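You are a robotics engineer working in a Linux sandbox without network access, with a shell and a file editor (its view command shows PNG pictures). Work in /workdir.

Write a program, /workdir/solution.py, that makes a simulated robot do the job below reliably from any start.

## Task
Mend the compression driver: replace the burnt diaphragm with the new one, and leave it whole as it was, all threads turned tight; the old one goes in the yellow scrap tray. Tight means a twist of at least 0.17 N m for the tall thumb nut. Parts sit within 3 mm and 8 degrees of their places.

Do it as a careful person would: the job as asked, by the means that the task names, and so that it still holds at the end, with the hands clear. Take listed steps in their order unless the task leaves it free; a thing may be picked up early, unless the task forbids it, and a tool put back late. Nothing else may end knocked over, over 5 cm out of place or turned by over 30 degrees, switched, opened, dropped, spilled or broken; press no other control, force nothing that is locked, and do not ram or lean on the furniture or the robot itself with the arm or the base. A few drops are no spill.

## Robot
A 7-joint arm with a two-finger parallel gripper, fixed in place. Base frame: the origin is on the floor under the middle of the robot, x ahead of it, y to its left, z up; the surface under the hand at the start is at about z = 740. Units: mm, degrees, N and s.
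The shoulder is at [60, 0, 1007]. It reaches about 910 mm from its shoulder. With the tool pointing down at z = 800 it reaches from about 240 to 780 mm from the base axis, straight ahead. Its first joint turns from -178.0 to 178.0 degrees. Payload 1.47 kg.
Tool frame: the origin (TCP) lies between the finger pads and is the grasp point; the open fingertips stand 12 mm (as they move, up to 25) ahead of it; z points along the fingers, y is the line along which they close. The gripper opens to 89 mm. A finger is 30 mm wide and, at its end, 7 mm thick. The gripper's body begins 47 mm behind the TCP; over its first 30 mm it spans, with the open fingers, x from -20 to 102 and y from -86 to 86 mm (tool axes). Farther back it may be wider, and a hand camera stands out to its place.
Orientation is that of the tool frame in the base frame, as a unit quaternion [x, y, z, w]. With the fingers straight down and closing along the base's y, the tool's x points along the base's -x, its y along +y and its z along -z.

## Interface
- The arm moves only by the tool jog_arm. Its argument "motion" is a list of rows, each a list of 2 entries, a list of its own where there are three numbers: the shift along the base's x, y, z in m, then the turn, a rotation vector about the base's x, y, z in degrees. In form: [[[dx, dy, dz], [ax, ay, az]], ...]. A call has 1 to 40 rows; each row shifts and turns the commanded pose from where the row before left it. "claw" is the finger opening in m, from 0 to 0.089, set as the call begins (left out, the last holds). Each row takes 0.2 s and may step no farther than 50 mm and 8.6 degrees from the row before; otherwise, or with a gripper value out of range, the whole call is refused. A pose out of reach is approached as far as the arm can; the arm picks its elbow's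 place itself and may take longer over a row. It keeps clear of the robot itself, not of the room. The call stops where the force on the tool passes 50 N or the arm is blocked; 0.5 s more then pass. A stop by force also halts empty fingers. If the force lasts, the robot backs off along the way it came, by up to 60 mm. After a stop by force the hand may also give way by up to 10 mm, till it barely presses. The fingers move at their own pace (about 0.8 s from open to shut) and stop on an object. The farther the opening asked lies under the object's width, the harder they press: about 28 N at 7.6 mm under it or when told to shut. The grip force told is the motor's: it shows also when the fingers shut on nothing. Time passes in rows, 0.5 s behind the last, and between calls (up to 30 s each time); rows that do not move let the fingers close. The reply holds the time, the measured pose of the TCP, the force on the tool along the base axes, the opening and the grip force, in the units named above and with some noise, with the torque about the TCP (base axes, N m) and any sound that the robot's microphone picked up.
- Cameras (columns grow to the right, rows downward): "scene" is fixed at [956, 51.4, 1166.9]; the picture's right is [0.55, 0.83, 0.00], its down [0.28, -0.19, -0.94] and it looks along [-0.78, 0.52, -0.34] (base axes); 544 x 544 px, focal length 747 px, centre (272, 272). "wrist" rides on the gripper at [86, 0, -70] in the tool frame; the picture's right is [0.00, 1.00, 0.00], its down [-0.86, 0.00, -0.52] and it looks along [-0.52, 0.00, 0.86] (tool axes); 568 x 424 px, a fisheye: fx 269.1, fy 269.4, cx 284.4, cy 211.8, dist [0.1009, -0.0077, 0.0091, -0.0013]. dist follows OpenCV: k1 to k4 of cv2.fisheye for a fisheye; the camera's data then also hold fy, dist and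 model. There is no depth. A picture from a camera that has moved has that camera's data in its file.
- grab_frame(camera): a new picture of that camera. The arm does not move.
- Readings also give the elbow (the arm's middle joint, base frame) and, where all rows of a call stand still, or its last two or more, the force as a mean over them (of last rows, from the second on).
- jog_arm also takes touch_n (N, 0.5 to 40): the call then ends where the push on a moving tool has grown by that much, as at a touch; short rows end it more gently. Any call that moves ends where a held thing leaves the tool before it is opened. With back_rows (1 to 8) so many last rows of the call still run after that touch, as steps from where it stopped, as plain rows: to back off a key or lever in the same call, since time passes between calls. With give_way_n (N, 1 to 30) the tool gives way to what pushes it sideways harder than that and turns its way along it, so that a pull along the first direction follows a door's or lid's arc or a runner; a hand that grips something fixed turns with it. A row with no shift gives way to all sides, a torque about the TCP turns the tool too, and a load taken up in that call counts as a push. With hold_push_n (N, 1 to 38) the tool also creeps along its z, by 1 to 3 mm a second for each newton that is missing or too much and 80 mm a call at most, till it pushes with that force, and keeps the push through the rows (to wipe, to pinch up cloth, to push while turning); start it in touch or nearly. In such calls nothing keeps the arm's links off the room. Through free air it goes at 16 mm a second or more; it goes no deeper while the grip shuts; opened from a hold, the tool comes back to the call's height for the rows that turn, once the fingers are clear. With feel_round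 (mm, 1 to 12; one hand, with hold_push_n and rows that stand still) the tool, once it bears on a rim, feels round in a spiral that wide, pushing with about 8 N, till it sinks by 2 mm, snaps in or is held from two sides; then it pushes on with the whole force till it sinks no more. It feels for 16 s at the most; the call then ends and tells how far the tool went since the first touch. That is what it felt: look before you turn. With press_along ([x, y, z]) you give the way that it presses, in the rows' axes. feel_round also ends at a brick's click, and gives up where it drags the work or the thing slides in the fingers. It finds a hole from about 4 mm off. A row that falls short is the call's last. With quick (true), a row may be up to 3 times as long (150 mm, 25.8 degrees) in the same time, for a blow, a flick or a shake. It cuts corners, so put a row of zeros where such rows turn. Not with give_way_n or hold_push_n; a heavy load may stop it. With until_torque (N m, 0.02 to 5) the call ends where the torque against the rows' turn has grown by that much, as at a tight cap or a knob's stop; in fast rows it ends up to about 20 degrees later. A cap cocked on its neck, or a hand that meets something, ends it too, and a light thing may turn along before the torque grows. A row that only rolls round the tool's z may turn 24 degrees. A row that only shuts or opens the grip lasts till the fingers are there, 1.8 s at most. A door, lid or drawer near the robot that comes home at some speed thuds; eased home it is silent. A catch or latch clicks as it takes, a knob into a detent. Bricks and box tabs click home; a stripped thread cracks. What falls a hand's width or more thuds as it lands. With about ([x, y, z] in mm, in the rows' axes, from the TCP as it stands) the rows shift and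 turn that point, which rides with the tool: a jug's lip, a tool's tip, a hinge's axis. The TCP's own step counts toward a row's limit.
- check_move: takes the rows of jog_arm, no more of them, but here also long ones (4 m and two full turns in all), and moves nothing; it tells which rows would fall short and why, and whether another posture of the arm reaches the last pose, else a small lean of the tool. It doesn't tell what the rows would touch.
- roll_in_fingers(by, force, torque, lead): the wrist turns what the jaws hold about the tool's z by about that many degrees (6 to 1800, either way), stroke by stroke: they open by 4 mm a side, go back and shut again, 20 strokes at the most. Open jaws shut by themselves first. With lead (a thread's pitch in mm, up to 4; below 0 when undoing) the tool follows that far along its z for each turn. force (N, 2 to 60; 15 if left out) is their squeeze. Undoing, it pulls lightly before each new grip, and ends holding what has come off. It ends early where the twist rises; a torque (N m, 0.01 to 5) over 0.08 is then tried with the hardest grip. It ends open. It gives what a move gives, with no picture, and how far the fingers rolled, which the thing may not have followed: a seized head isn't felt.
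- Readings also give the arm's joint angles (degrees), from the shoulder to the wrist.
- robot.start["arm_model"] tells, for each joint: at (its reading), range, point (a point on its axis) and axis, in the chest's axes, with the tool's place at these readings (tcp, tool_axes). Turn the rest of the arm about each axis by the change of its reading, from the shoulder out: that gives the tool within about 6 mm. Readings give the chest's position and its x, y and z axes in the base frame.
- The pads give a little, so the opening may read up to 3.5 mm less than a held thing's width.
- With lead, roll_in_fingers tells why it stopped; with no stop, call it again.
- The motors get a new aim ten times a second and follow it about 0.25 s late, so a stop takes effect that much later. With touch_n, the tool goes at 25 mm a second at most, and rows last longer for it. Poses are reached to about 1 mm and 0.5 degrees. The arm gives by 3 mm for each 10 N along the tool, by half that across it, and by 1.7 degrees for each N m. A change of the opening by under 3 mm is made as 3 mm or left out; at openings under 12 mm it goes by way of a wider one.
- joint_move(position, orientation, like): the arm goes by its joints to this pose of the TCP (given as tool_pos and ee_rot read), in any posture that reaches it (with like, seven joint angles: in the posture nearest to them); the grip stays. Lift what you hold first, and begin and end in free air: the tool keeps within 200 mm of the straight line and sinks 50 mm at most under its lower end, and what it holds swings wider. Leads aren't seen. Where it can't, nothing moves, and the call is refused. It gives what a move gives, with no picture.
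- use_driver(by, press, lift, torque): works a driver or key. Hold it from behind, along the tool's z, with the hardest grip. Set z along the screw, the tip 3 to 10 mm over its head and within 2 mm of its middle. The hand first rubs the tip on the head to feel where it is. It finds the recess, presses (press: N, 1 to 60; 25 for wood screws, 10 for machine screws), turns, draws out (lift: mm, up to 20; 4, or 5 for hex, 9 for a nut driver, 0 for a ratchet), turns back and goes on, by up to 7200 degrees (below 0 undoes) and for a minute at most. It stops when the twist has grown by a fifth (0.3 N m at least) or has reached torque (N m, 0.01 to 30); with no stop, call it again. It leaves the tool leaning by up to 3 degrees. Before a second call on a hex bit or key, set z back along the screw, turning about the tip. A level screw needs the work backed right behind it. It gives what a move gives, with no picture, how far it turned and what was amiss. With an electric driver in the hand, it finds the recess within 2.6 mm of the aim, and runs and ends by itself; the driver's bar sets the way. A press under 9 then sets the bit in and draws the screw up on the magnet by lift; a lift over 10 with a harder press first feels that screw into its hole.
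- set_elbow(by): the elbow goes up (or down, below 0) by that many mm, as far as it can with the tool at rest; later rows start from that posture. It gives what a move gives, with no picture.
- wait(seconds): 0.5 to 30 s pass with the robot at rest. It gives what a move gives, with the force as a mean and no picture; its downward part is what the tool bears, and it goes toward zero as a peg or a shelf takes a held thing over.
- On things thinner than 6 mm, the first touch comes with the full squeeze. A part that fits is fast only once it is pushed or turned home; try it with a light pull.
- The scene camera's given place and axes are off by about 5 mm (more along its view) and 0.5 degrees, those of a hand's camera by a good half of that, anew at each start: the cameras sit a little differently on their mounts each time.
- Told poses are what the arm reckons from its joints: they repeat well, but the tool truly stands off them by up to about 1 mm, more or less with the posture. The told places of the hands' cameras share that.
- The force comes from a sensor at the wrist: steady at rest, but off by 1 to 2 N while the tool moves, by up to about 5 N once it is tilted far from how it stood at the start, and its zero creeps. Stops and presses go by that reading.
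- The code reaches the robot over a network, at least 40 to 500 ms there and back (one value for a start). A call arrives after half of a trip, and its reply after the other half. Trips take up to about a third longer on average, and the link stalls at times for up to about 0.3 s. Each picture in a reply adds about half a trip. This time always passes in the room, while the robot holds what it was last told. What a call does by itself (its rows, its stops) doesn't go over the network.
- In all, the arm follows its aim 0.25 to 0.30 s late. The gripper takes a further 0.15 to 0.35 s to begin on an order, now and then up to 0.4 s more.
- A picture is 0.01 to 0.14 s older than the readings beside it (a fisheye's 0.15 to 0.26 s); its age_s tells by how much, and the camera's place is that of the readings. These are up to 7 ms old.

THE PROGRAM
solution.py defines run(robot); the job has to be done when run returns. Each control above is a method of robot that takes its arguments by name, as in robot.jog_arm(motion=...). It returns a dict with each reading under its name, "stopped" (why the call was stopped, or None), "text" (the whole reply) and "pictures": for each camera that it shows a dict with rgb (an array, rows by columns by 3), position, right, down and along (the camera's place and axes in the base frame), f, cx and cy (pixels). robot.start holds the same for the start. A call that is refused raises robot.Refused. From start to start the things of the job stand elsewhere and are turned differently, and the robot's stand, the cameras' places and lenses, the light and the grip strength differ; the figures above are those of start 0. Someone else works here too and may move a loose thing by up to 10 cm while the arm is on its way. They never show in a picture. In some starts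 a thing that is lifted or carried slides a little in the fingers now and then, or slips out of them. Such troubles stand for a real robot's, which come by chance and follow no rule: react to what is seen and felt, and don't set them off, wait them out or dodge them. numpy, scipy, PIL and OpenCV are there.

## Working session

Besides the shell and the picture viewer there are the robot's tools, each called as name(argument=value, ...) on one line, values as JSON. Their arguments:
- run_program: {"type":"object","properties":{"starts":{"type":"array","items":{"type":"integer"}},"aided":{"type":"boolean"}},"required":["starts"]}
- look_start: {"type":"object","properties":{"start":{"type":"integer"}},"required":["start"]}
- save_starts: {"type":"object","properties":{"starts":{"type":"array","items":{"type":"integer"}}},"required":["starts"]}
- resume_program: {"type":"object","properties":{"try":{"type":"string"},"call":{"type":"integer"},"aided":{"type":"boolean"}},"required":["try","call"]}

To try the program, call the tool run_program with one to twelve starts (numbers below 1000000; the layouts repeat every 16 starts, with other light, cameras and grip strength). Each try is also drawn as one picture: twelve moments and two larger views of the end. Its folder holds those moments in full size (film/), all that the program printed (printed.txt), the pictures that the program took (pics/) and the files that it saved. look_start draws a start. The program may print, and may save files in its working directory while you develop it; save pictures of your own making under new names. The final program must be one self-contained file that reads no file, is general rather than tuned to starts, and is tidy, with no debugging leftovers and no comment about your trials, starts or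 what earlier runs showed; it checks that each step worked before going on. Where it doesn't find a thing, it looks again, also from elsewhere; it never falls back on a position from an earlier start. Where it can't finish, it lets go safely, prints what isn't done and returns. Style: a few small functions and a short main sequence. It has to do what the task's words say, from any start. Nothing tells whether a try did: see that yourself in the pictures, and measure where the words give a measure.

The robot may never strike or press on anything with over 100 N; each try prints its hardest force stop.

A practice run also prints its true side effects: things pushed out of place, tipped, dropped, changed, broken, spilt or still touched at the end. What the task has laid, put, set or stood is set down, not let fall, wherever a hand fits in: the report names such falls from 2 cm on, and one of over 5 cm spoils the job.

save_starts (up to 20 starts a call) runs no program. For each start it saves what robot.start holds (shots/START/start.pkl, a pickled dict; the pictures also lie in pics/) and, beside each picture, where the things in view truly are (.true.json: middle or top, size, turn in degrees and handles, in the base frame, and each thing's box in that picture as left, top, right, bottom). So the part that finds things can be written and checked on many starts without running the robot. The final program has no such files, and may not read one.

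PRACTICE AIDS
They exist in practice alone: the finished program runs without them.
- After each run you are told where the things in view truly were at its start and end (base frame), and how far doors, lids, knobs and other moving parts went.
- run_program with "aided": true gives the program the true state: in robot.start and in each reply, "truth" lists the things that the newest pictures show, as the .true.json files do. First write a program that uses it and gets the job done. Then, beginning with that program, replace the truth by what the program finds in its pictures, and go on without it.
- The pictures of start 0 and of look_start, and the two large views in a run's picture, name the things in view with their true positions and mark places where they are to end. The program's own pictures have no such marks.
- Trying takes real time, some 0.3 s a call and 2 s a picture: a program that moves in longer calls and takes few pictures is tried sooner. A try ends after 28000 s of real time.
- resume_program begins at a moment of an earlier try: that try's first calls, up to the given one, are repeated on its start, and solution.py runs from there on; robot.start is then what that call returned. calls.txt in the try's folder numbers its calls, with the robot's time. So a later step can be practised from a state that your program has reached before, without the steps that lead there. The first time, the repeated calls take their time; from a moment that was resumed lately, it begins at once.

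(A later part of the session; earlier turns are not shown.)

```bash
cd /workdir && sed -n 1060,1560p solution.py
```

```text
            rough = next((pose for pose in sightings(room, name, views, here) if apart(pose, here) < 25), rough)
        pose, share = examine(room, name, views, rough, last[5])
    raise Trouble("did not find the " + kind(name))


# ---------------------------------------------------------------- moving loose parts

SLACK = 11.0                      # how much wider than a part the fingers open

# A place for a part: the turn after which it fits again, the height of the pins it goes over, how near is near enough.
Goal = namedtuple("Goal", "pose period pins within")


def roominess(room, name, tools, width=None):
    """How much room, up to 1, the hand has at each of these poses round a part; easy headings count a little more."""
    width = width or room.arm.width or PARTS[kind(name)].width
    points = np.vstack([hand_points(width), hand_points(width + SLACK)])
    wrist = apart(np.array([placed(tool, 250 * UP) for tool in tools]), SHOULDER)
    twist = abs(tools[:, 5] - bearing(tools[0]))
    limits = [room.clearance(tools, points) / (2.5 * MARGIN), room.space(tools, points, 0.3, but=name) / 8,
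              (wrist - 170) / 40, (715 - wrist) / 25, (165 - twist - tilt(tools[0]) / 2) / 15]
    return np.minimum(np.min(limits, 0), 1) - (twist + abs(tools[:, 5] - room.arm.aim[5])) / 3000


def grips(name, pose):
    """The tool poses that hold a part from above."""
    position = placed(pose, PARTS[kind(name)].grip * UP)
    return np.array([np.r_[position, pose[3:5], yaw] for yaw in bearing(pose) + np.arange(-150, 151, 5.0)])


def placings(hold, goal):
    """The tool poses that put a part, held so, at its goal."""
    tools = np.array([carried(ORIGIN, hold, spun(goal.pose, angle)) for angle in range(0, 360, goal.period)])
    tools[:, 5] = bearing(goal.pose) + wrap(tools[:, 5] - bearing(goal.pose))
    return tools


def grab(room, name, tools, width, score):
    """Grips a part from the best tool pose that the hand gets to, and lifts it; tells whether it is held."""
    arm = room.arm
    for _ in range(3):
        tool, gap = tools[score.argmax()], width + (SLACK if score.max() > 0.2 else SLACK / 2)
        above = np.r_[placed(tool, 24 * UP), tool[3:]]
        if room.travel(above, grip=gap):
            arm.settle(above)
            if arm.go(tool + arm.aim - above, step=3, touch_n=4):
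                break
            arm.go(above)
        score = score - (abs(wrap(tools[:, 5] - tool[5], 180)) < 25) - (score == score.max())
    else:
        return False
    if not arm.grasp(width):
        arm.release(gap)
        arm.go(above)
        return False
    room.held, room.hold = name, carried(room.places.pop(name), arm.pose(), ORIGIN)
    arm.shift(20 * UP, step=3)
    return True


def take(room, name, goal):
    """Picks up a part so that the hand has room both here and at the goal; tells whether it is held."""
    pose = room.places[name]
    tools, later = grips(name, pose), grips(name, goal.pose)
    fits = abs(wrap(pose[5] + later[:, 5] - tools[:, 5, None] - goal.pose[5], goal.period)) < 2.6
    free, free_later = roominess(room, name, tools), np.where(fits, roominess(room, name, later), -9).max(1)
    return grab(room, name, tools, PARTS[kind(name)].width, np.minimum(free, free_later) + 0.2 * (free + free_later))


def check_hold(room):
    """Sees how the held part lies in the fingers, where it may have slid.

    Near edges are tried as well as far ones, which may belong to the background.
    """
    part, view, tool = room.load(), room.look(), room.arm.pose()
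    view, model = (view.matte(), FALLEN_NUT) if tilt(room.hold) > 20 and room.held in NUTS else (view, edges(part))

    def refit(hold, lean):
        guess, spread = carried(hold, ORIGIN, tool), [3, 0.5, 3, lean / 5, lean, 3]
        pose, share = best_fit(fit_part([view], model, guess, spread, reaches=reaches, facing=tool[5])
                               for reaches in ((2, 2), (4, 3, 2), (8, 5, 3, 2)))
        return carried(pose, tool, ORIGIN), share

    hold, share = refit(room.hold, 5)
    if tilt(hold) < part.wobble:
        hold, share = refit(righted(part, hold), 0.05)
    if share > 0.4:
        room.hold = hold


def approach(room, pose, pins, doubt=2.7):
    """Brings the held part down at a pose until it bears; tells how far over that pose it stopped."""
    arm = room.arm
    if not room.travel(raised(carried(ORIGIN, room.hold, pose), pins + 14)):
        return math.inf
    check_hold(room)
    tool = carried(ORIGIN, room.hold, pose)
    if arm.go(raised(tool, pins + 4), step=4, touch_n=3):
        arm.settle(raised(tool, pins + 4))
        arm.touch_down(tool[2] - 6)
    if pins and not arm.bear_down(tool[2] + doubt):
        arm.feel_round()
    return arm.pos[2] - tool[2]


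def let_go(room):
    """Opens the fingers and lifts them clear of the part."""
    arm = room.arm
    room.places[room.held] = carried(room.hold, ORIGIN, arm.pose())
    arm.release(arm.width + SLACK)
    arm.go(np.r_[placed(arm.aim, 26 * UP), arm.aim[3:]], step=10)


def set_down(room, goal):
    """Sets the held part down at its goal, turned so that the hand has most room; tells whether it got there."""
    tools = placings(room.hold, goal)
    pose = carried(room.hold, ORIGIN, tools[roominess(room, room.held, tools).argmax()])
    for _ in range(2):
        if approach(room, pose, goal.pins) < np.clip(0.6 * goal.within, 3.5, 18):
            let_go(room)
            return True
        room.arm.shift((goal.pins + 5) * UP, step=3)
    return False


def make_room(room, name):
    """Takes away one of the nuts that wait next to a part; tells whether it did."""
    middle = centre(name, room.places[name])
    for distance, nut in sorted((apart(room.places[nut], middle), nut) for nut in NUTS if nut != name):
        if distance < PARTS[kind(name)].radius + 45 and not is_at_stud(room, nut) and tilt(locate(room, nut)) < 30:
            goal = free_place(room, nut, room.places[nut])
            if take(room, nut, goal):
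                set_down(room, goal)
                return True
    return False


def note_slip(room, name):
    """Notes where a part that has left the fingers has most likely come down, and lifts the hand clear of it."""
    if room.held is not None and room.held not in room.places:
        name, fallen = room.held, carried(room.hold, ORIGIN, room.arm.pose())
        room.places[name] = upright(fallen, room.floor(fallen) + PARTS[kind(name)].radius, fallen[5])
    print("the", kind(name), "slipped from the fingers")
    room.arm.shift(40 * UP)


def has_arrived(pose, goal):
    return (apart(pose, goal.pose) < goal.within and abs(pose[2] - goal.pose[2]) < np.clip(goal.within / 2, 2.5, 15)
            and tilt(pose) < max(4, goal.within) and abs(wrap(pose[5] - goal.pose[5], goal.period)) < 5)


def move(room, name, find_goal, lift=take, put=set_down):
    """Brings a part to its goal and sees that it is there; picks it up again if it slips or sits badly."""
    goal = find_goal(room, name)
    for _ in range(12):
        pose = locate(room, name)
        if has_arrived(pose, goal):
            return
        try:
            if tilt(pose) > 30 and name != "cover":
                stand_up(room, name)
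            elif lift(room, name, goal):
                for _ in range(3):
                    if put(room, goal):
                        break
                    goal = find_goal(room, name)
            else:
                make_room(room, name)
            if room.load() and not set_down(room, free_place(room, room.held)):
                break
        except Slipped:
            note_slip(room, name)
    raise Trouble("could not bring the " + kind(name) + " to its place")


# ---------------------------------------------------------------- where the parts go

def free_place(room, name, near=None):
    """A bare patch of the job's own stretch of the bench, near a point or else near the driver."""
    near, along = room.places["driver"] if near is None else near, np.cross(UP, room.inward)
    stretch = [room.places[thing][:3] @ along for thing in ("plate", "driver", "tray")]
    posts, radius, best = room.posts(but=name)[1:], PARTS[kind(name)].radius, None
    for attempt in range(5):
        ground, wood, _ = mosaic(room.overview, "wood", near, room.level, 420, 6)
        bare = 6 * cv2.distanceTransform(cv2.medianBlur((wood > 0.5).astype(np.uint8), 3), cv2.DIST_L2, 5).ravel()
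        ground = ground.reshape(-1, 3)
        if best is not None and bare[best] > radius + 8 - 3 * attempt:
            return Goal(upright(ground[best], room.level, 0), 5, 0, 30)
        space = np.minimum(bare, (apart(ground[:, None], posts) - posts[:, 3]).min(1))
        score = np.minimum(space, radius + 50) - 5 * np.maximum(radius + 5 - space, 0) - apart(ground, near) / 15
        score -= np.maximum(abs(apart(ground, SHOULDER) - 470) - 150, 0)
        score -= np.maximum(abs(ground @ along - (min(stretch) + max(stretch)) / 2) - np.ptp(stretch) / 2 - 25, 0)
        tools = ((k, upright(ground[k], room.level + 45, bearing(ground[k]) + 90)) for k in np.argsort(-score))
        best = next(k for k, tool in tools if room.clearance([tool], hand_points(60)) > 20)
        room.overview += room.look_round(ground[best], (100, 60))
    raise Trouble("found no bare place on the bench")


def tray_floor(room, name):
    """The middle of the scrap tray, as it stands now."""
    for _ in range(4):
        tray = room.places["tray"]
        seen = spot("tray", room.look_round(tray[:3], (130, 70), (130, 70)), tray, room.level, 170)
        if seen is not None and apart(seen, tray) < 30:
            room.places["tray"] = seen
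            return Goal(upright(seen, room.level + TRAY_FLOOR, 0), 5, 0, 45)
        if seen is None:
            seen = spot("tray", overlook(room, bearing(tray)), tray, room.level, 250)
        room.places["tray"] = tray if seen is None else seen
    raise Trouble("did not find the scrap tray")


def diaphragm_seat(room, name):
    """The place between the two locating pins of the open driver."""
    driver = locate(room, "driver")
    room.places["driver"] = driver = upright(driver, room.level, driver[5])
    views = room.look_round(driver[:3] + DRIVER_TOP * UP, (50, 35), (50, 45))
    seat = raised(best_turn(views, LOCATING_PINS, driver, [0, 90]), DRIVER_TOP)
    return Goal(seat, 180, 6, 2.2)


def cover_seat(room, name):
    """The cover's place on the studs, turned as it was at first."""
    return Goal(raised(room.places["driver"], DRIVER_TOP), 360, 17, 2.5)


# ---------------------------------------------------------------- thumb nuts

PITCH, THREAD = 0.8, 5.0          # the thread's pitch and length
SNUG, TIGHT, ENOUGH = 0.12, 0.24, 0.2             # twists in N m: seated, aimed at, and still safely tight


def sweep(room, nut):
    """The widest span of headings over which the hand can turn a nut, with less margin where room is short."""
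    yaws = bearing(nut) + np.arange(-144, 145, 4.0)
    clear = room.clearance([upright(nut, nut[2] + NUT.grip, yaw) for yaw in yaws], hand_points(NUT.width + SLACK))
    for margin, steps in ((2, 40), (1.4, 25), (1, 15), (0.5, 10), (0.25, 10), (0, 10), (-0.4, 10)):
        ends = np.flatnonzero(np.diff(np.r_[0, clear > margin * MARGIN, 0])).reshape(-1, 2)
        if len(ends) and np.ptp(ends, axis=1).max() > steps:
            first, last = ends[np.ptp(ends, axis=1).argmax()]
            return yaws[first], yaws[last - 1]
    raise Trouble("the hand has no room to turn a nut")


def straddle(room, axis, yaw):
    """Lowers the open fingers round the head of a nut on the driver; tells whether they got there."""
    tool = upright(axis, axis[2], yaw)
    if room.travel(raised(tool, 20), grip=NUT.width + SLACK) and room.arm.go(tool, step=4, touch_n=6):
        return True
    room.arm.go(raised(tool, 20))
    return False


def swing(arm, axis, yaw):
    """Opens the fingers and brings them round a nut's axis to a heading."""
    arm.width = None
    arm.go(upright(axis, axis[2], arm.aim[5]), upright(axis, axis[2], yaw), grip=NUT.width + SLACK - 2)


def stroke(room, axis, start, end, **options):
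    """Turns a nut from one heading to another; tells how far, and where its axis is felt to be."""
    arm, seated = room.arm, room.level + FLANGE_TOP + NUT.grip
    swing(arm, axis, start)
    arm.go(upright(axis, axis[2], end), grip=NUT.width - SQUEEZE, rest=2, **options)
    if arm.gap < NUT.width - 4:
        raise Slipped
    turned = arm.aim[5] - start
    height = np.clip(axis[2] + PITCH * turned / 360, seated, seated + THREAD)
    return abs(turned), at(axis[:2] + np.clip(0.15 * arm.force[:2], -0.8, 0.8), height)


def is_on_thread(arm):
    """Pulls lightly at the held nut."""
    start = arm.pos[2]
    for _ in range(10):
        arm.shift(1.5 * UP, rest=2)
        if arm.pos[2] > start + 2 or arm.force[2] < -4:
            break
    return arm.pos[2] < start + 2


def is_at_stud(room, name):
    studs = placed(room.places["driver"], STUDS)
    return name in room.places and apart(centre(name, room.places[name]), studs).min() < 10


def unscrew(room, name, goal):
    """Takes a nut, turning it off its stud if it is on one; tells whether it is held."""
    arm, nut = room.arm, room.places[name]
    if not is_at_stud(room, name):
        return take(room, name, goal)
    (low, high), out = sweep(room, nut), np.clip(nut[2] - room.level - FLANGE_TOP - 1, 0, THREAD)
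    axis, total = at(centre(name, nut), room.level + FLANGE_TOP + out + NUT.grip), 360 * out / PITCH
    if not straddle(room, axis, (low + high) / 2):
        return False
    while total < 2 * 360 * THREAD / PITCH:
        turned, axis = stroke(room, axis, low, high)
        total += turned
        if total > 0.8 * 360 * THREAD / PITCH and not is_on_thread(arm):
            arm.width, room.held, room.hold = NUT.width, name, np.r_[-NUT.grip * UP, 0, 0, 0]
            del room.places[name]
            arm.shift(14 * UP, step=3)
            return True
    raise Trouble("a nut did not come off")


def start_thread(room, stud, yaw):
    """Sets the held nut on a stud and turns it under a light push; tells whether the thread took."""
    arm = room.arm
    over = approach(room, upright(stud, stud[2] + THREAD, yaw + room.hold[5]), 4, doubt=2.0)
    if over == math.inf:
        return False
    nut = raised(carried(room.hold, ORIGIN, arm.aim), -3)
    arm.go(*[carried(ORIGIN, room.hold, spun(nut, -angle)) for angle in (0, 30, 60)], rest=2)
    if is_on_thread(arm):
        return True
    arm.shift(10 * UP, step=3)
    return False


def screw_on(room, goal):
    """Starts the held nut on its stud and runs it down until it is snug; tells whether the thread took."""
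    arm, (low, high) = room.arm, sweep(room, goal.pose)
    if not any(start_thread(room, goal.pose, high) for _ in range(2)):
        return False
    room.places[room.held] = nut = upright(placed(arm.pose(), room.hold[:3] + HEAD), goal.pose[2], 0)
    axis, total, stops = at(nut, nut[2] + THREAD + NUT.grip), 0, 0
    while total < 1.5 * 360 * THREAD / PITCH and stops < 3:
        turned, axis = stroke(room, axis, high, low, until_torque=SNUG)
        total, stops = total + turned, stops + 1 if arm.stopped else 0
        if stops and total > 0.85 * 360 * THREAD / PITCH:
            break
    arm.release(NUT.width + SLACK)
    arm.shift(26 * UP, step=10)
    return True


def twist_on(arm, axis, start, end):
    """Turns a nut in small steps until it takes the full twist; tells the most that it bore at two of them."""
    swing(arm, axis, start)
    zero, twists = np.mean([arm.rest() for _ in range(3)]), [0, 0]
    arm.go(grip=0, rest=2)
    for yaw in np.arange(start - 4, end, -4.0):
        arm.go(upright(axis, axis[2], yaw))
        twists = sorted(twists + [arm.twist - zero])
        if twists[-2] >= TIGHT:
            break
    return twists[-2]


def tighten(room, name):
    """Turns a snug nut on until it is tight."""
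    arm, nut = room.arm, own_stud(room, name).pose
    (low, high), axis = sweep(room, nut), at(nut, nut[2] + NUT.grip)
    if not straddle(room, axis, high):
        raise Trouble("the fingers did not get round a nut")
    for _ in range(8):
        twist = twist_on(arm, axis, high, max(low, high - 110))
        if twist >= ENOUGH:
            break
    arm.release(NUT.width + SLACK)
    arm.shift(26 * UP, step=10)
    if twist < ENOUGH:
        raise Trouble("a nut did not get tight")
    print(f"{name} is tight at {twist:.2f} N m")


def parking_pin(room, name):
    """The pin of the plate on which a nut waits; a place on the bench if the hand has no room there."""
    pin = upright(placed(room.places["plate"], PINS[NUTS.index(name)]), room.level + PLATE_TOP, 0)
    return Goal(pin, 5, 12, 6) if roominess(room, name, grips(name, pin)).max() > 0.3 else free_place(room, name, pin)


def own_stud(room, name):
    """The place on the cover that a nut came from, seen anew, for the driver creeps a little while nuts are turned."""
    driver, heads = room.places["driver"], [head for nut, head in zip(NUTS, SEATED_HEADS) if is_at_stud(room, nut)]
    views = room.look_round(driver[:3] + KNOB_TOP * UP, (55, 25), (65, 45))
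    model = np.vstack([shifted(edges(COVER), DRIVER_TOP * UP), *heads])
    fit, share = fit_part(views, model, driver, [4, 4, 0.3, 0.01, 0.01, 3], reaches=(12, 8, 5, 3, 2))
    if share > 0.45:
        room.places["driver"] = driver = upright(fit, room.level, fit[5])
    return Goal(upright(placed(driver, STUDS[NUTS.index(name)]), room.level + FLANGE_TOP, 0), 5, 4, 6)


# ---------------------------------------------------------------- a fallen nut or diaphragm

MOST_LEAN = 52.0                  # how far the hand can lean either way just over the bench


def side_grips(room, name, pose, leans, rolls=(0,), shift=0):
    """The tool poses that hold a fallen part across its round side.

    The hand leans the way that the part does, is rolled round it and shifted along it.
    """
    pivot, tools = placed(pose, HEAD if name in NUTS else 4.5 * UP), []
    pivot[2] = max(pivot[2], room.floor(pivot, but=name) + 12)
    ways = range(0, 360, 30) if tilt(pose) > 160 else [heading(frame(pose)[:, 2])]
    for way, lean, roll in product(ways, leans, rolls):
        slant = spin(way)[:2, :2] @ [roll, lean]
        position = placed(np.r_[pivot, slant, way], np.array([shift or -6 * np.sign(lean), 0, 20]))
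        tools += [np.r_[position, slant, bearing(pivot) + wrap(yaw - bearing(pivot))] for yaw in (way, way + 180)]
    return np.array(tools)


def end_grips(room, name, pose):
    """The tool poses that hold a lying nut by its two ends, also off its middle and leaning to either side."""
    middle, way = placed(pose, NUT.top / 2 * UP), heading(frame(pose)[:, 2]) + 90
    height, tools = max(pose[2] - 2, room.floor(middle, but=name) + 3) + fingertip(NUT.top), []
    for (shift, lean), yaw in product([(0, 0), (8, 0), (-8, 0), (14, 0), (-14, 0), (18, 10), (-18, -10)], (0, 180)):
        position = at(middle + polar(shift, way), height + abs(lean) / 4)
        tools.append(leaning(position, lean, way, bearing(middle) + wrap(way + yaw - bearing(middle))))
    return np.array(tools)


def fallen_grips(room, name, pose):
    """The ways to hold a fallen part, best first: the tool poses, the width held, and how much room each pose has."""
    half, width = min(tilt(pose) / 2, MOST_LEAN if name in NUTS else 62), PARTS[kind(name)].width
    ways = [(side_grips(room, name, pose, [half, half - 8, min(half + 8, 62)]), width),
            (side_grips(room, name, pose, [0, 20, -20], [0, 12, -12]), width)]
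    if name in NUTS and 60 < tilt(pose) < 120:
        ways += [(side_grips(room, name, pose, [0], [0, 12, -12], -12), width), (end_grips(room, name, pose), NUT.top)]
    return [(tools, width, roominess(room, name, tools, width) - np.linspace(0, 0.15, len(tools)))
            for tools, width in ways]


def resting_places(room, name, place):
    """The held part's poses at a place, the roomiest first.

    They are upright if the hand can lean that far, else tipped so that the part lies better.
    """
    slant, way = tilt(room.hold), heading(frame(room.hold)[:, 2])
    lean = slant if slant < MOST_LEAN else 0 if slant > 150 else np.clip(slant - 100 * (name in NUTS), 0, MOST_LEAN)
    goals = []
    for yaw in range(0, 360, 20):
        tool = leaning(ORIGIN, -lean, way + yaw, yaw)
        tool[:3] = place[:3] - at(placed(tool, room.hold[:3]), placed(tool, room.body(room.arm.gap))[:, 2].min() - 2)
        goals.append(Goal(carried(room.hold, ORIGIN, tool), 360, 0, 30))

    def room_now_and_next(goal):
        regrips = side_grips(room, name, goal.pose, [40]) if lean < slant else grips(name, goal.pose)
        return min(roominess(room, name, placings(room.hold, goal)).max(), roominess(room, name, regrips).max())

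    return sorted(goals, key=room_now_and_next, reverse=True)


def stand_up(room, name):
    """Turns a fallen part toward upright on a bare place.

    The hand leans one way to grip it and the other way to set it down. Where room is short, the part is only moved.
    """
    pose = room.places[name]
    place, ways = free_place(room, name, pose).pose, fallen_grips(room, name, pose)
    if not any(way[2].max() > 0.3 and grab(room, name, *way) for way in ways):
        tools, width, score = max(ways, key=lambda way: way[2].max())
        if make_room(room, name) or score.max() < -1 or not grab(room, name, tools, width, score):
            return
    for goal in resting_places(room, name, place)[:12:2]:
        if set_down(room, goal):
            return


# ---------------------------------------------------------------- the job

def withdraw(room):
    """Sets down whatever the hand still holds and lifts the hand clear."""
    arm = room.arm
    if arm.width:
        with suppress(Exception):
            set_down(room, free_place(room, room.held))
    if arm.width:
        arm.width = None
        arm.touch_down(room.level + 15)
    arm.release(max(arm.gap + SLACK, 40))
    arm.go(upright(arm.aim, max(arm.aim[2], room.level + 220), arm.aim[5]), step=20)


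def run(robot):
    room = Room(Arm(robot))
    near_first, crosswise = [NUTS[k] for k in (0, 1, 3, 2)], [NUTS[k] for k in (0, 2, 1, 3)]
    steps = [("find the things", survey), ("find the driver", calibrate), ("find the plate", find_plate),
             *[("take off " + nut, move, nut, parking_pin, unscrew) for nut in near_first],
             ("take off the cover", move, "cover", free_place),
             ("scrap the burnt diaphragm", move, "burnt diaphragm", tray_floor),
             ("see that it lies in the tray", move, "burnt diaphragm", tray_floor),
             ("put in the new diaphragm", move, "new diaphragm", diaphragm_seat),
             ("put the cover back", move, "cover", cover_seat),
             *[("screw on " + nut, move, nut, own_stud, unscrew, screw_on) for nut in near_first[::-1]],
             *[("tighten " + nut, tighten, nut) for nut in crosswise]]
    for done, (_, step, *arguments) in enumerate(steps):
        try:
            step(room, *arguments)
        except Exception as trouble:
            print(f"stopped: {trouble}; not done:", ", ".join(step[0] for step in steps[done:]))
            break
    else:
        print("the driver is mended")
    withdraw(room)
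```

run_program(starts=[193,194,195,196,197,198,199,200,201,202,203,204])

```text
start 193: the program ran to its end; ended at 1799 s after 849 calls; force stops 0; side effects: none; picture: runs/039_start193/film.png
truly, at the start (base frame, mm): compression driver middle [152.0, 519.0, 773.0], turned 53.0 degrees; new diaphragm middle [-74.0, 483.0, 748.0], turned 60.0 degrees; driver cover middle [152.0, 519.0, 809.0], turned 53.0 degrees; tall thumb nut middle [158.0, 473.0, 819.0], turned 53.0 degrees; tall thumb nut middle [198.0, 526.0, 819.0], turned 53.0 degrees; tall thumb nut middle [145.0, 565.0, 819.0], turned 53.0 degrees; tall thumb nut middle [105.0, 513.0, 819.0], turned 53.0 degrees; yellow scrap tray top [355.0, 572.0, 744.0], turned 0.0 degrees
truly, at the end (base frame, mm): compression driver middle [151.0, 519.0, 773.0], turned 54.0 degrees; driver cover middle [151.0, 519.0, 809.0], turned 54.0 degrees; tall thumb nut middle [158.0, 472.0, 819.0], turned -91.0 degrees; tall thumb nut middle [197.0, 526.0, 819.0], turned -81.0 degrees; tall thumb nut middle [144.0, 565.0, 819.0], turned -92.0 degrees; tall thumb nut middle [105.0, 511.0, 819.0], turned -92.0 degrees; burnt diaphragm middle [360.0, 575.0, 752.0], turned 0.0 degrees; yellow scrap tray top [355.0, 572.0, 744.0], turned 0.0 degrees; scrap tray middle [355.0, 572.0, 754.0], turned 0.0 degrees; leaflet middle [-164.0, 737.0, 873.0], turned 2.0 degrees
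truly, parts that move: way bar (green end pushed in: it drives in; red: o slides from -5 (shut) to 5 (open) mm: 5 at the start, 5 to 5 on the way, 5 at the end
nut 1 is tight at 0.28 N m
nut 3 is tight at 0.25 N m
nut 2 is tight at 0.27 N m
nut 4 is tight at 0.26 N m
the driver is mended

start 194: the program ran to its end; ended at 2219 s after 903 calls; force stops 0; side effects: none; picture: runs/039_start194/film.png
truly, at the start (base frame, mm): compression driver middle [298.0, 506.0, 773.0], turned -17.0 degrees; new diaphragm middle [148.0, 299.0, 748.0], turned 24.0 degrees; driver cover middle [298.0, 506.0, 809.0], turned -17.0 degrees; tall thumb nut middle [257.0, 484.0, 819.0], turned -17.0 degrees; tall thumb nut middle [320.0, 465.0, 819.0], turned -17.0 degrees; tall thumb nut middle [339.0, 528.0, 819.0], turned -17.0 degrees; tall thumb nut middle [276.0, 547.0, 819.0], turned -17.0 degrees; yellow scrap tray top [455.0, 422.0, 744.0], turned 0.0 degrees; leaflet middle [-67.0, 532.0, 873.0], turned -1.0 degrees
truly, at the end (base frame, mm): compression driver middle [298.0, 507.0, 773.0], turned -17.0 degrees; driver cover middle [298.0, 507.0, 809.0], turned -16.0 degrees; tall thumb nut middle [257.0, 485.0, 819.0], turned -132.0 degrees; tall thumb nut middle [320.0, 465.0, 819.0], turned -161.0 degrees; tall thumb nut middle [339.0, 529.0, 819.0], turned 94.0 degrees; tall thumb nut middle [276.0, 548.0, 819.0], turned 90.0 degrees; burnt diaphragm middle [451.0, 426.0, 752.0], turned 65.0 degrees; yellow scrap tray top [455.0, 422.0, 744.0], turned 0.0 degrees; scrap tray middle [455.0, 422.0, 754.0], turned 0.0 degrees; leaflet middle [-67.0, 532.0, 873.0], turned -1.0 degrees
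truly, parts that move: electric cross screwdriver shaft turns from 0 (shut) to 360 (open) degrees: -0 at the start, -0 to -0 on the way, -0 at the end; way bar (green end pushed in: it drives in; red: o slides from -5 (shut) to 5 (open) mm: 5 at the start, 5 to 5 on the way, 5 at the end
nut 1 is tight at 0.25 N m
nut 3 is tight at 0.25 N m
nut 2 is tight at 0.24 N m
nut 4 is tight at 0.30 N m
the driver is mended

start 195: the program ran to its end; ended at 1883 s after 963 calls; force stops 0; side effects: none; picture: runs/039_start195/film.png
truly, at the start (base frame, mm): compression driver middle [315.0, -311.0, 773.0], turned -82.0 degrees; new diaphragm middle [381.0, 13.0, 754.0], turned -179.0 degrees; driver cover middle [315.0, -311.0, 809.0], turned -82.0 degrees; tall thumb nut middle [278.0, -283.0, 819.0], turned -82.0 degrees; tall thumb nut middle [288.0, -348.0, 819.0], turned -82.0 degrees; tall thumb nut middle [353.0, -339.0, 819.0], turned -82.0 degrees; tall thumb nut middle [343.0, -273.0, 819.0], turned -82.0 degrees; yellow scrap tray top [511.0, -261.0, 744.0], turned 176.0 degrees; brass thumb nut middle [210.0, -775.0, 747.0], turned 90.0 degrees; nylon clamp washer middle [285.0, -775.0, 744.0], turned 90.0 degrees; small copper coil middle [370.0, -775.0, 750.0], turned 90.0 degrees
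truly, at the end (base frame, mm): compression driver middle [316.0, -310.0, 773.0], turned -83.0 degrees; driver cover middle [316.0, -311.0, 809.0], turned -83.0 degrees; tall thumb nut middle [279.0, -282.0, 819.0], turned -150.0 degrees; tall thumb nut middle [287.0, -347.0, 819.0], turned 139.0 degrees; tall thumb nut middle [353.0, -339.0, 819.0], turned 177.0 degrees; tall thumb nut middle [344.0, -274.0, 819.0], turned 139.0 degrees; burnt diaphragm middle [507.0, -264.0, 752.0], turned -80.0 degrees; yellow scrap tray top [511.0, -261.0, 744.0], turned 176.0 degrees; scrap tray middle [511.0, -261.0, 754.0], turned 176.0 degrees; leaflet middle [534.0, 41.0, 873.0], turned -88.0 degrees
the nut slipped from the fingers
the nut slipped from the fingers
nut 1 is tight at 0.28 N m
nut 3 is tight at 0.27 N m
nut 2 is tight at 0.25 N m
nut 4 is tight at 0.24 N m
the driver is mended

start 196: the program ran to its end; ended at 2178 s after 916 calls; force stops 0; side effects: none; picture: runs/039_start196/film.png
truly, at the start (base frame, mm): compression driver middle [187.0, 662.0, 773.0], turned -7.0 degrees; new diaphragm middle [-13.0, 496.0, 754.0], turned 107.0 degrees; driver cover middle [187.0, 662.0, 809.0], turned -7.0 degrees; tall thumb nut middle [151.0, 634.0, 819.0], turned -7.0 degrees; tall thumb nut middle [216.0, 626.0, 819.0], turned -7.0 degrees; tall thumb nut middle [224.0, 691.0, 819.0], turned -7.0 degrees; tall thumb nut middle [159.0, 699.0, 819.0], turned -7.0 degrees; yellow scrap tray top [405.0, 572.0, 744.0], turned 0.0 degrees; leaflet middle [-115.0, 743.0, 873.0], turned 0.0 degrees
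truly, at the end (base frame, mm): compression driver middle [188.0, 662.0, 773.0], turned -8.0 degrees; driver cover middle [188.0, 662.0, 809.0], turned -8.0 degrees; tall thumb nut middle [150.0, 634.0, 819.0], turned -178.0 degrees; tall thumb nut middle [216.0, 625.0, 819.0], turned 98.0 degrees; tall thumb nut middle [225.0, 690.0, 819.0], turned 101.0 degrees; tall thumb nut middle [159.0, 699.0, 819.0], turned 20.0 degrees; burnt diaphragm middle [401.0, 576.0, 752.0], turned 65.0 degrees; yellow scrap tray top [405.0, 572.0, 744.0], turned 0.0 degrees; leaflet middle [-115.0, 743.0, 873.0], turned 0.0 degrees; scrap tray middle [405.0, 572.0, 754.0], turned 0.0 degrees
truly, parts that move: way bar (green end pushed in: it drives in; red: o slides from -5 (shut) to 5 (open) mm: 5 at the start, 5 to 5 on the way, 5 at the end; electric cross screwdriver shaft turns from 0 (shut) to 360 (open) degrees: -0 at the start, -0 to -0 on the way, -0 at the end
nut 1 is tight at 0.24 N m
nut 3 is tight at 0.28 N m
nut 2 is tight at 0.28 N m
nut 4 is tight at 0.29 N m
the driver is mended

start 197: the program ran to its end; ended at 1855 s after 858 calls; force stops 0; side effects: none; picture: runs/039_start197/film.png
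truly, at the start (base frame, mm): compression driver middle [213.0, 492.0, 773.0], turned -8.0 degrees; new diaphragm middle [29.0, 507.0, 755.0], turned -130.0 degrees; driver cover middle [213.0, 492.0, 809.0], turned -8.0 degrees; tall thumb nut middle [176.0, 464.0, 819.0], turned -8.0 degrees; tall thumb nut middle [241.0, 455.0, 819.0], turned -8.0 degrees; tall thumb nut middle [251.0, 520.0, 819.0], turned -8.0 degrees; tall thumb nut middle [185.0, 529.0, 819.0], turned -8.0 degrees; yellow scrap tray top [340.0, 649.0, 744.0], turned 82.0 degrees; leaflet middle [-19.0, 720.0, 873.0], turned 2.0 degrees
truly, at the end (base frame, mm): compression driver middle [214.0, 491.0, 773.0], turned -9.0 degrees; driver cover middle [214.0, 490.0, 809.0], turned -8.0 degrees; tall thumb nut middle [176.0, 463.0, 819.0], turned 18.0 degrees; tall thumb nut middle [241.0, 453.0, 819.0], turned -148.0 degrees; tall thumb nut middle [251.0, 518.0, 819.0], turned 103.0 degrees; tall thumb nut middle [186.0, 528.0, 819.0], turned -145.0 degrees; burnt diaphragm middle [336.0, 651.0, 752.0], turned 50.0 degrees; yellow scrap tray top [340.0, 649.0, 744.0], turned 82.0 degrees; scrap tray middle [340.0, 649.0, 754.0], turned 82.0 degrees; leaflet middle [-19.0, 720.0, 873.0], turned 2.0 degrees
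truly, parts that move: electric cross screwdriver shaft turns from 0 (shut) to 360 (open) degrees: -0 at the start, -0 to -0 on the way, -0 at the end; way bar (green end pushed in: it drives in; red: o slides from -5 (shut) to 5 (open) mm: 5 at the start, 5 to 5 on the way, 5 at the end
the nut slipped from the fingers
nut 1 is tight at 0.26 N m
nut 3 is tight at 0.24 N m
nut 2 is tight at 0.27 N m
nut 4 is tight at 0.26 N m
the driver is mended

start 198: the program ran to its end; ended at 1808 s after 886 calls; force stops 0; side effects: none; picture: runs/039_start198/film.png
truly, at the start (base frame, mm): compression driver middle [212.0, 504.0, 773.0], turned 14.0 degrees; new diaphragm middle [70.0, 416.0, 748.0], turned -148.0 degrees; driver cover middle [212.0, 504.0, 809.0], turned 14.0 degrees; tall thumb nut middle [188.0, 464.0, 819.0], turned 14.0 degrees; tall thumb nut middle [252.0, 480.0, 819.0], turned 14.0 degrees; tall thumb nut middle [236.0, 544.0, 819.0], turned 14.0 degrees; tall thumb nut middle [172.0, 528.0, 819.0], turned 14.0 degrees; yellow scrap tray top [405.0, 522.0, 744.0], turned 0.0 degrees; scrap tray middle [405.0, 522.0, 754.0], turned 0.0 degrees
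truly, at the end (base frame, mm): compression driver middle [212.0, 504.0, 773.0], turned 15.0 degrees; driver cover middle [212.0, 504.0, 809.0], turned 15.0 degrees; tall thumb nut middle [189.0, 464.0, 819.0], turned -128.0 degrees; tall thumb nut middle [252.0, 481.0, 819.0], turned 118.0 degrees; tall thumb nut middle [236.0, 544.0, 819.0], turned -116.0 degrees; tall thumb nut middle [172.0, 528.0, 819.0], turned 101.0 degrees; burnt diaphragm middle [402.0, 526.0, 752.0], turned 0.0 degrees; yellow scrap tray top [405.0, 522.0, 744.0], turned 0.0 degrees; scrap tray middle [405.0, 522.0, 754.0], turned 0.0 degrees; leaflet middle [-100.0, 634.0, 873.0], turned -8.0 degrees
nut 1 is tight at 0.26 N m
nut 3 is tight at 0.25 N m
nut 2 is tight at 0.28 N m
nut 4 is tight at 0.27 N m
the driver is mended

start 199: the program ran to its end; ended at 1866 s after 901 calls; force stops 0; side effects: none; picture: runs/039_start199/film.png
truly, at the start (base frame, mm): compression driver middle [220.0, 564.0, 773.0], turned -18.0 degrees; new diaphragm middle [-55.0, 374.0, 753.0], turned 0.0 degrees; driver cover middle [220.0, 564.0, 809.0], turned -18.0 degrees; tall thumb nut middle [178.0, 543.0, 819.0], turned -18.0 degrees; tall thumb nut middle [241.0, 522.0, 819.0], turned -18.0 degrees; tall thumb nut middle [261.0, 585.0, 819.0], turned -18.0 degrees; tall thumb nut middle [199.0, 606.0, 819.0], turned -18.0 degrees; yellow scrap tray top [405.0, 472.0, 744.0], turned 0.0 degrees; leaflet middle [-119.0, 590.0, 873.0], turned 0.0 degrees
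truly, at the end (base frame, mm): compression driver middle [218.0, 564.0, 773.0], turned -17.0 degrees; driver cover middle [218.0, 564.0, 809.0], turned -17.0 degrees; tall thumb nut middle [177.0, 542.0, 819.0], turned 100.0 degrees; tall thumb nut middle [240.0, 523.0, 819.0], turned 92.0 degrees; tall thumb nut middle [260.0, 586.0, 819.0], turned 90.0 degrees; tall thumb nut middle [197.0, 605.0, 819.0], turned 149.0 degrees; burnt diaphragm middle [400.0, 475.0, 752.0], turned 65.0 degrees; yellow scrap tray top [405.0, 472.0, 744.0], turned 0.0 degrees; scrap tray middle [405.0, 472.0, 754.0], turned 0.0 degrees; leaflet middle [-119.0, 590.0, 873.0], turned 0.0 degrees
truly, parts that move: way bar (green end pushed in: it drives in; red: o slides from -5 (shut) to 5 (open) mm: 5 at the start, 5 to 5 on the way, 5 at the end; electric cross screwdriver shaft turns from 0 (shut) to 360 (open) degrees: -0 at the start, -0 to -0 on the way, -0 at the end
nut 1 is tight at 0.29 N m
nut 3 is tight at 0.26 N m
nut 2 is tight at 0.26 N m
nut 4 is tight at 0.26 N m
the driver is mended

start 200: the program ran to its end; ended at 1849 s after 881 calls; force stops 0; side effects: none; picture: runs/039_start200/film.png
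truly, at the start (base frame, mm): compression driver middle [330.0, -279.0, 773.0], turned -80.0 degrees; new diaphragm middle [347.0, -19.0, 754.0], turned 133.0 degrees; driver cover middle [330.0, -279.0, 809.0], turned -80.0 degrees; tall thumb nut middle [292.0, -252.0, 819.0], turned -80.0 degrees; tall thumb nut middle [303.0, -317.0, 819.0], turned -80.0 degrees; tall thumb nut middle [368.0, -306.0, 819.0], turned -80.0 degrees; tall thumb nut middle [357.0, -241.0, 819.0], turned -80.0 degrees; yellow scrap tray top [372.0, -455.0, 744.0], turned -90.0 degrees; scrap tray middle [372.0, -455.0, 754.0], turned -90.0 degrees
truly, at the end (base frame, mm): compression driver middle [330.0, -279.0, 773.0], turned -81.0 degrees; driver cover middle [330.0, -279.0, 809.0], turned -81.0 degrees; tall thumb nut middle [292.0, -252.0, 819.0], turned 131.0 degrees; tall thumb nut middle [302.0, -317.0, 819.0], turned 140.0 degrees; tall thumb nut middle [368.0, -306.0, 819.0], turned 168.0 degrees; tall thumb nut middle [357.0, -241.0, 819.0], turned 156.0 degrees; burnt diaphragm middle [374.0, -450.0, 752.0], turned -116.0 degrees; yellow scrap tray top [372.0, -455.0, 744.0], turned -90.0 degrees; scrap tray middle [372.0, -455.0, 754.0], turned -90.0 degrees; leaflet middle [508.0, 37.0, 873.0], turned -89.0 degrees
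nut 1 is tight at 0.28 N m
nut 3 is tight at 0.27 N m
nut 2 is tight at 0.29 N m
nut 4 is tight at 0.24 N m
the driver is mended

start 201: the program ran to its end; ended at 1910 s after 854 calls; force stops 0; side effects: none; picture: runs/039_start201/film.png
truly, at the start (base frame, mm): compression driver middle [316.0, 471.0, 773.0], turned -30.0 degrees; new diaphragm middle [49.0, 494.0, 752.0], turned -133.0 degrees; driver cover middle [316.0, 471.0, 809.0], turned -30.0 degrees; tall thumb nut middle [271.0, 459.0, 819.0], turned -30.0 degrees; tall thumb nut middle [328.0, 426.0, 819.0], turned -30.0 degrees; tall thumb nut middle [361.0, 483.0, 819.0], turned -30.0 degrees; tall thumb nut middle [304.0, 516.0, 819.0], turned -30.0 degrees; yellow scrap tray top [505.0, 472.0, 744.0], turned 0.0 degrees; leaflet middle [-15.0, 643.0, 873.0], turned 0.0 degrees; electric cross screwdriver middle [-367.0, 349.0, 899.0], turned 0.0 degrees; way bar (green end pushed in: it drives in; red: o middle [-367.0, 344.0, 848.0], slid to 5.0 (shut -5.0, open 5.0); electric cross screwdriver shaft middle [-367.0, 350.0, 795.0], turned to -0.0 degrees (shut 0.0, open 360.0)
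truly, at the end (base frame, mm): compression driver middle [316.0, 471.0, 773.0], turned -30.0 degrees; driver cover middle [316.0, 472.0, 809.0], turned -30.0 degrees; tall thumb nut middle [271.0, 459.0, 819.0], turned -175.0 degrees; tall thumb nut middle [328.0, 426.0, 819.0], turned -174.0 degrees; tall thumb nut middle [361.0, 483.0, 819.0], turned -165.0 degrees; tall thumb nut middle [304.0, 516.0, 819.0], turned 170.0 degrees; burnt diaphragm middle [501.0, 476.0, 752.0], turned -40.0 degrees; yellow scrap tray top [505.0, 472.0, 744.0], turned 0.0 degrees; scrap tray middle [505.0, 472.0, 754.0], turned 0.0 degrees; leaflet middle [-15.0, 643.0, 873.0], turned 0.0 degrees
truly, parts that move: way bar (green end pushed in: it drives in; red: o slides from -5 (shut) to 5 (open) mm: 5 at the start, 5 to 5 on the way, 5 at the end; electric cross screwdriver shaft turns from 0 (shut) to 360 (open) degrees: -0 at the start, -0 to -0 on the way, -0 at the end
nut 1 is tight at 0.27 N m
nut 3 is tight at 0.25 N m
nut 2 is tight at 0.26 N m
nut 4 is tight at 0.25 N m
the driver is mended

start 202: the program ran to its end; ended at 2379 s after 944 calls; force stops 0; side effects: none; picture: runs/039_start202/film.png
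truly, at the start (base frame, mm): compression driver middle [376.0, 569.0, 773.0], turned -11.0 degrees; new diaphragm middle [174.0, 297.0, 748.0], turned -142.0 degrees; driver cover middle [376.0, 569.0, 809.0], turned -11.0 degrees; tall thumb nut middle [337.0, 544.0, 819.0], turned -11.0 degrees; tall thumb nut middle [402.0, 531.0, 819.0], turned -11.0 degrees; tall thumb nut middle [415.0, 595.0, 819.0], turned -11.0 degrees; tall thumb nut middle [350.0, 608.0, 819.0], turned -11.0 degrees; yellow scrap tray top [505.0, 422.0, 744.0], turned 0.0 degrees; leaflet middle [-20.0, 582.0, 873.0], turned 4.0 degrees; scrap tray middle [505.0, 422.0, 754.0], turned 0.0 degrees
truly, at the end (base frame, mm): compression driver middle [377.0, 569.0, 773.0], turned -11.0 degrees; driver cover middle [378.0, 569.0, 809.0], turned -11.0 degrees; tall thumb nut middle [338.0, 543.0, 819.0], turned -150.0 degrees; tall thumb nut middle [403.0, 530.0, 819.0], turned 83.0 degrees; tall thumb nut middle [415.0, 595.0, 819.0], turned -83.0 degrees; tall thumb nut middle [351.0, 608.0, 819.0], turned -54.0 degrees; burnt diaphragm middle [501.0, 424.0, 752.0], turned -115.0 degrees; yellow scrap tray top [505.0, 422.0, 744.0], turned 0.0 degrees; scrap tray middle [505.0, 422.0, 754.0], turned 0.0 degrees; leaflet middle [-20.0, 582.0, 873.0], turned 4.0 degrees
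truly, parts that move: way bar (green end pushed in: it drives in; red: o slides from -5 (shut) to 5 (open) mm: 5 at the start, 5 to 5 on the way, 5 at the end
nut 1 is tight at 0.26 N m
nut 3 is tight at 0.26 N m
nut 2 is tight at 0.25 N m
nut 4 is tight at 0.26 N m
the driver is mended

start 203: the program ran to its end; ended at 1732 s after 879 calls; force stops 0; side effects: none; picture: runs/039_start203/film.png
truly, at the start (base frame, mm): compression driver middle [293.0, 479.0, 773.0], turned -20.0 degrees; new diaphragm middle [157.0, 416.0, 748.0], turned -92.0 degrees; driver cover middle [293.0, 479.0, 809.0], turned -20.0 degrees; tall thumb nut middle [251.0, 459.0, 819.0], turned -20.0 degrees; tall thumb nut middle [313.0, 436.0, 819.0], turned -20.0 degrees; tall thumb nut middle [336.0, 498.0, 819.0], turned -20.0 degrees; tall thumb nut middle [274.0, 521.0, 819.0], turned -20.0 degrees; yellow scrap tray top [505.0, 422.0, 744.0], turned 0.0 degrees; leaflet middle [-12.0, 595.0, 873.0], turned 1.0 degrees; electric cross screwdriver middle [-367.0, 299.0, 899.0], turned 0.0 degrees; electric cross screwdriver shaft middle [-367.0, 300.0, 795.0], turned to -0.0 degrees (shut 0.0, open 360.0)
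truly, at the end (base frame, mm): compression driver middle [293.0, 479.0, 773.0], turned -20.0 degrees; driver cover middle [293.0, 479.0, 809.0], turned -19.0 degrees; tall thumb nut middle [251.0, 459.0, 819.0], turned -162.0 degrees; tall thumb nut middle [313.0, 437.0, 819.0], turned 84.0 degrees; tall thumb nut middle [336.0, 499.0, 819.0], turned -165.0 degrees; tall thumb nut middle [274.0, 521.0, 819.0], turned 101.0 degrees; burnt diaphragm middle [509.0, 425.0, 752.0], turned 66.0 degrees; yellow scrap tray top [505.0, 422.0, 744.0], turned 0.0 degrees; leaflet middle [-12.0, 595.0, 873.0], turned 1.0 degrees; scrap tray middle [505.0, 422.0, 754.0], turned 0.0 degrees
truly, parts that move: electric cross screwdriver shaft turns from 0 (shut) to 360 (open) degrees: -0 at the start, -0 to -0 on the way, -0 at the end; way bar (green end pushed in: it drives in; red: o slides from -5 (shut) to 5 (open) mm: 5 at the start, 5 to 5 on the way, 5 at the end
nut 1 is tight at 0.24 N m
nut 3 is tight at 0.25 N m
nut 2 is tight at 0.27 N m
nut 4 is tight at 0.25 N m
the driver is mended

start 204: the program ran to its end; ended at 2412 s after 1108 calls; force stops 0; side effects: none; picture: runs/039_start204/film.png
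truly, at the start (base frame, mm): compression driver middle [233.0, 604.0, 773.0], turned 18.0 degrees; new diaphragm middle [124.0, 466.0, 748.0], turned 180.0 degrees; driver cover middle [233.0, 604.0, 809.0], turned 18.0 degrees; tall thumb nut middle [212.0, 563.0, 819.0], turned 18.0 degrees; tall thumb nut middle [275.0, 583.0, 819.0], turned 18.0 degrees; tall thumb nut middle [255.0, 646.0, 819.0], turned 18.0 degrees; tall thumb nut middle [192.0, 626.0, 819.0], turned 18.0 degrees; yellow scrap tray top [405.0, 472.0, 744.0], turned 0.0 degrees; leaflet middle [-85.0, 622.0, 873.0], turned 0.0 degrees
truly, at the end (base frame, mm): compression driver middle [237.0, 603.0, 773.0], turned 15.0 degrees; driver cover middle [238.0, 604.0, 809.0], turned 15.0 degrees; tall thumb nut middle [214.0, 563.0, 819.0], turned -150.0 degrees; tall thumb nut middle [278.0, 580.0, 819.0], turned -82.0 degrees; tall thumb nut middle [260.0, 644.0, 819.0], turned -19.0 degrees; tall thumb nut middle [197.0, 626.0, 819.0], turned 31.0 degrees; burnt diaphragm middle [401.0, 474.0, 752.0], turned -25.0 degrees; yellow scrap tray top [405.0, 472.0, 744.0], turned 0.0 degrees; leaflet middle [-85.0, 622.0, 873.0], turned 0.0 degrees; scrap tray middle [405.0, 472.0, 754.0], turned 0.0 degrees
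truly, parts that move: way bar (green end pushed in: it drives in; red: o slides from -5 (shut) to 5 (open) mm: 5 at the start, 5 to 5 on the way, 5 at the end; electric cross screwdriver shaft turns from 0 (shut) to 360 (open) degrees: -0 at the start, -0 to -0 on the way, -0 at the end
the nut slipped from the fingers
the nut slipped from the fingers
the nut slipped from the fingers
the nut slipped from the fingers
the nut slipped from the fingers
nut 1 is tight at 0.28 N m
nut 3 is tight at 0.30 N m
nut 2 is tight at 0.27 N m
nut 4 is tight at 0.28 N m
the driver is mended
```

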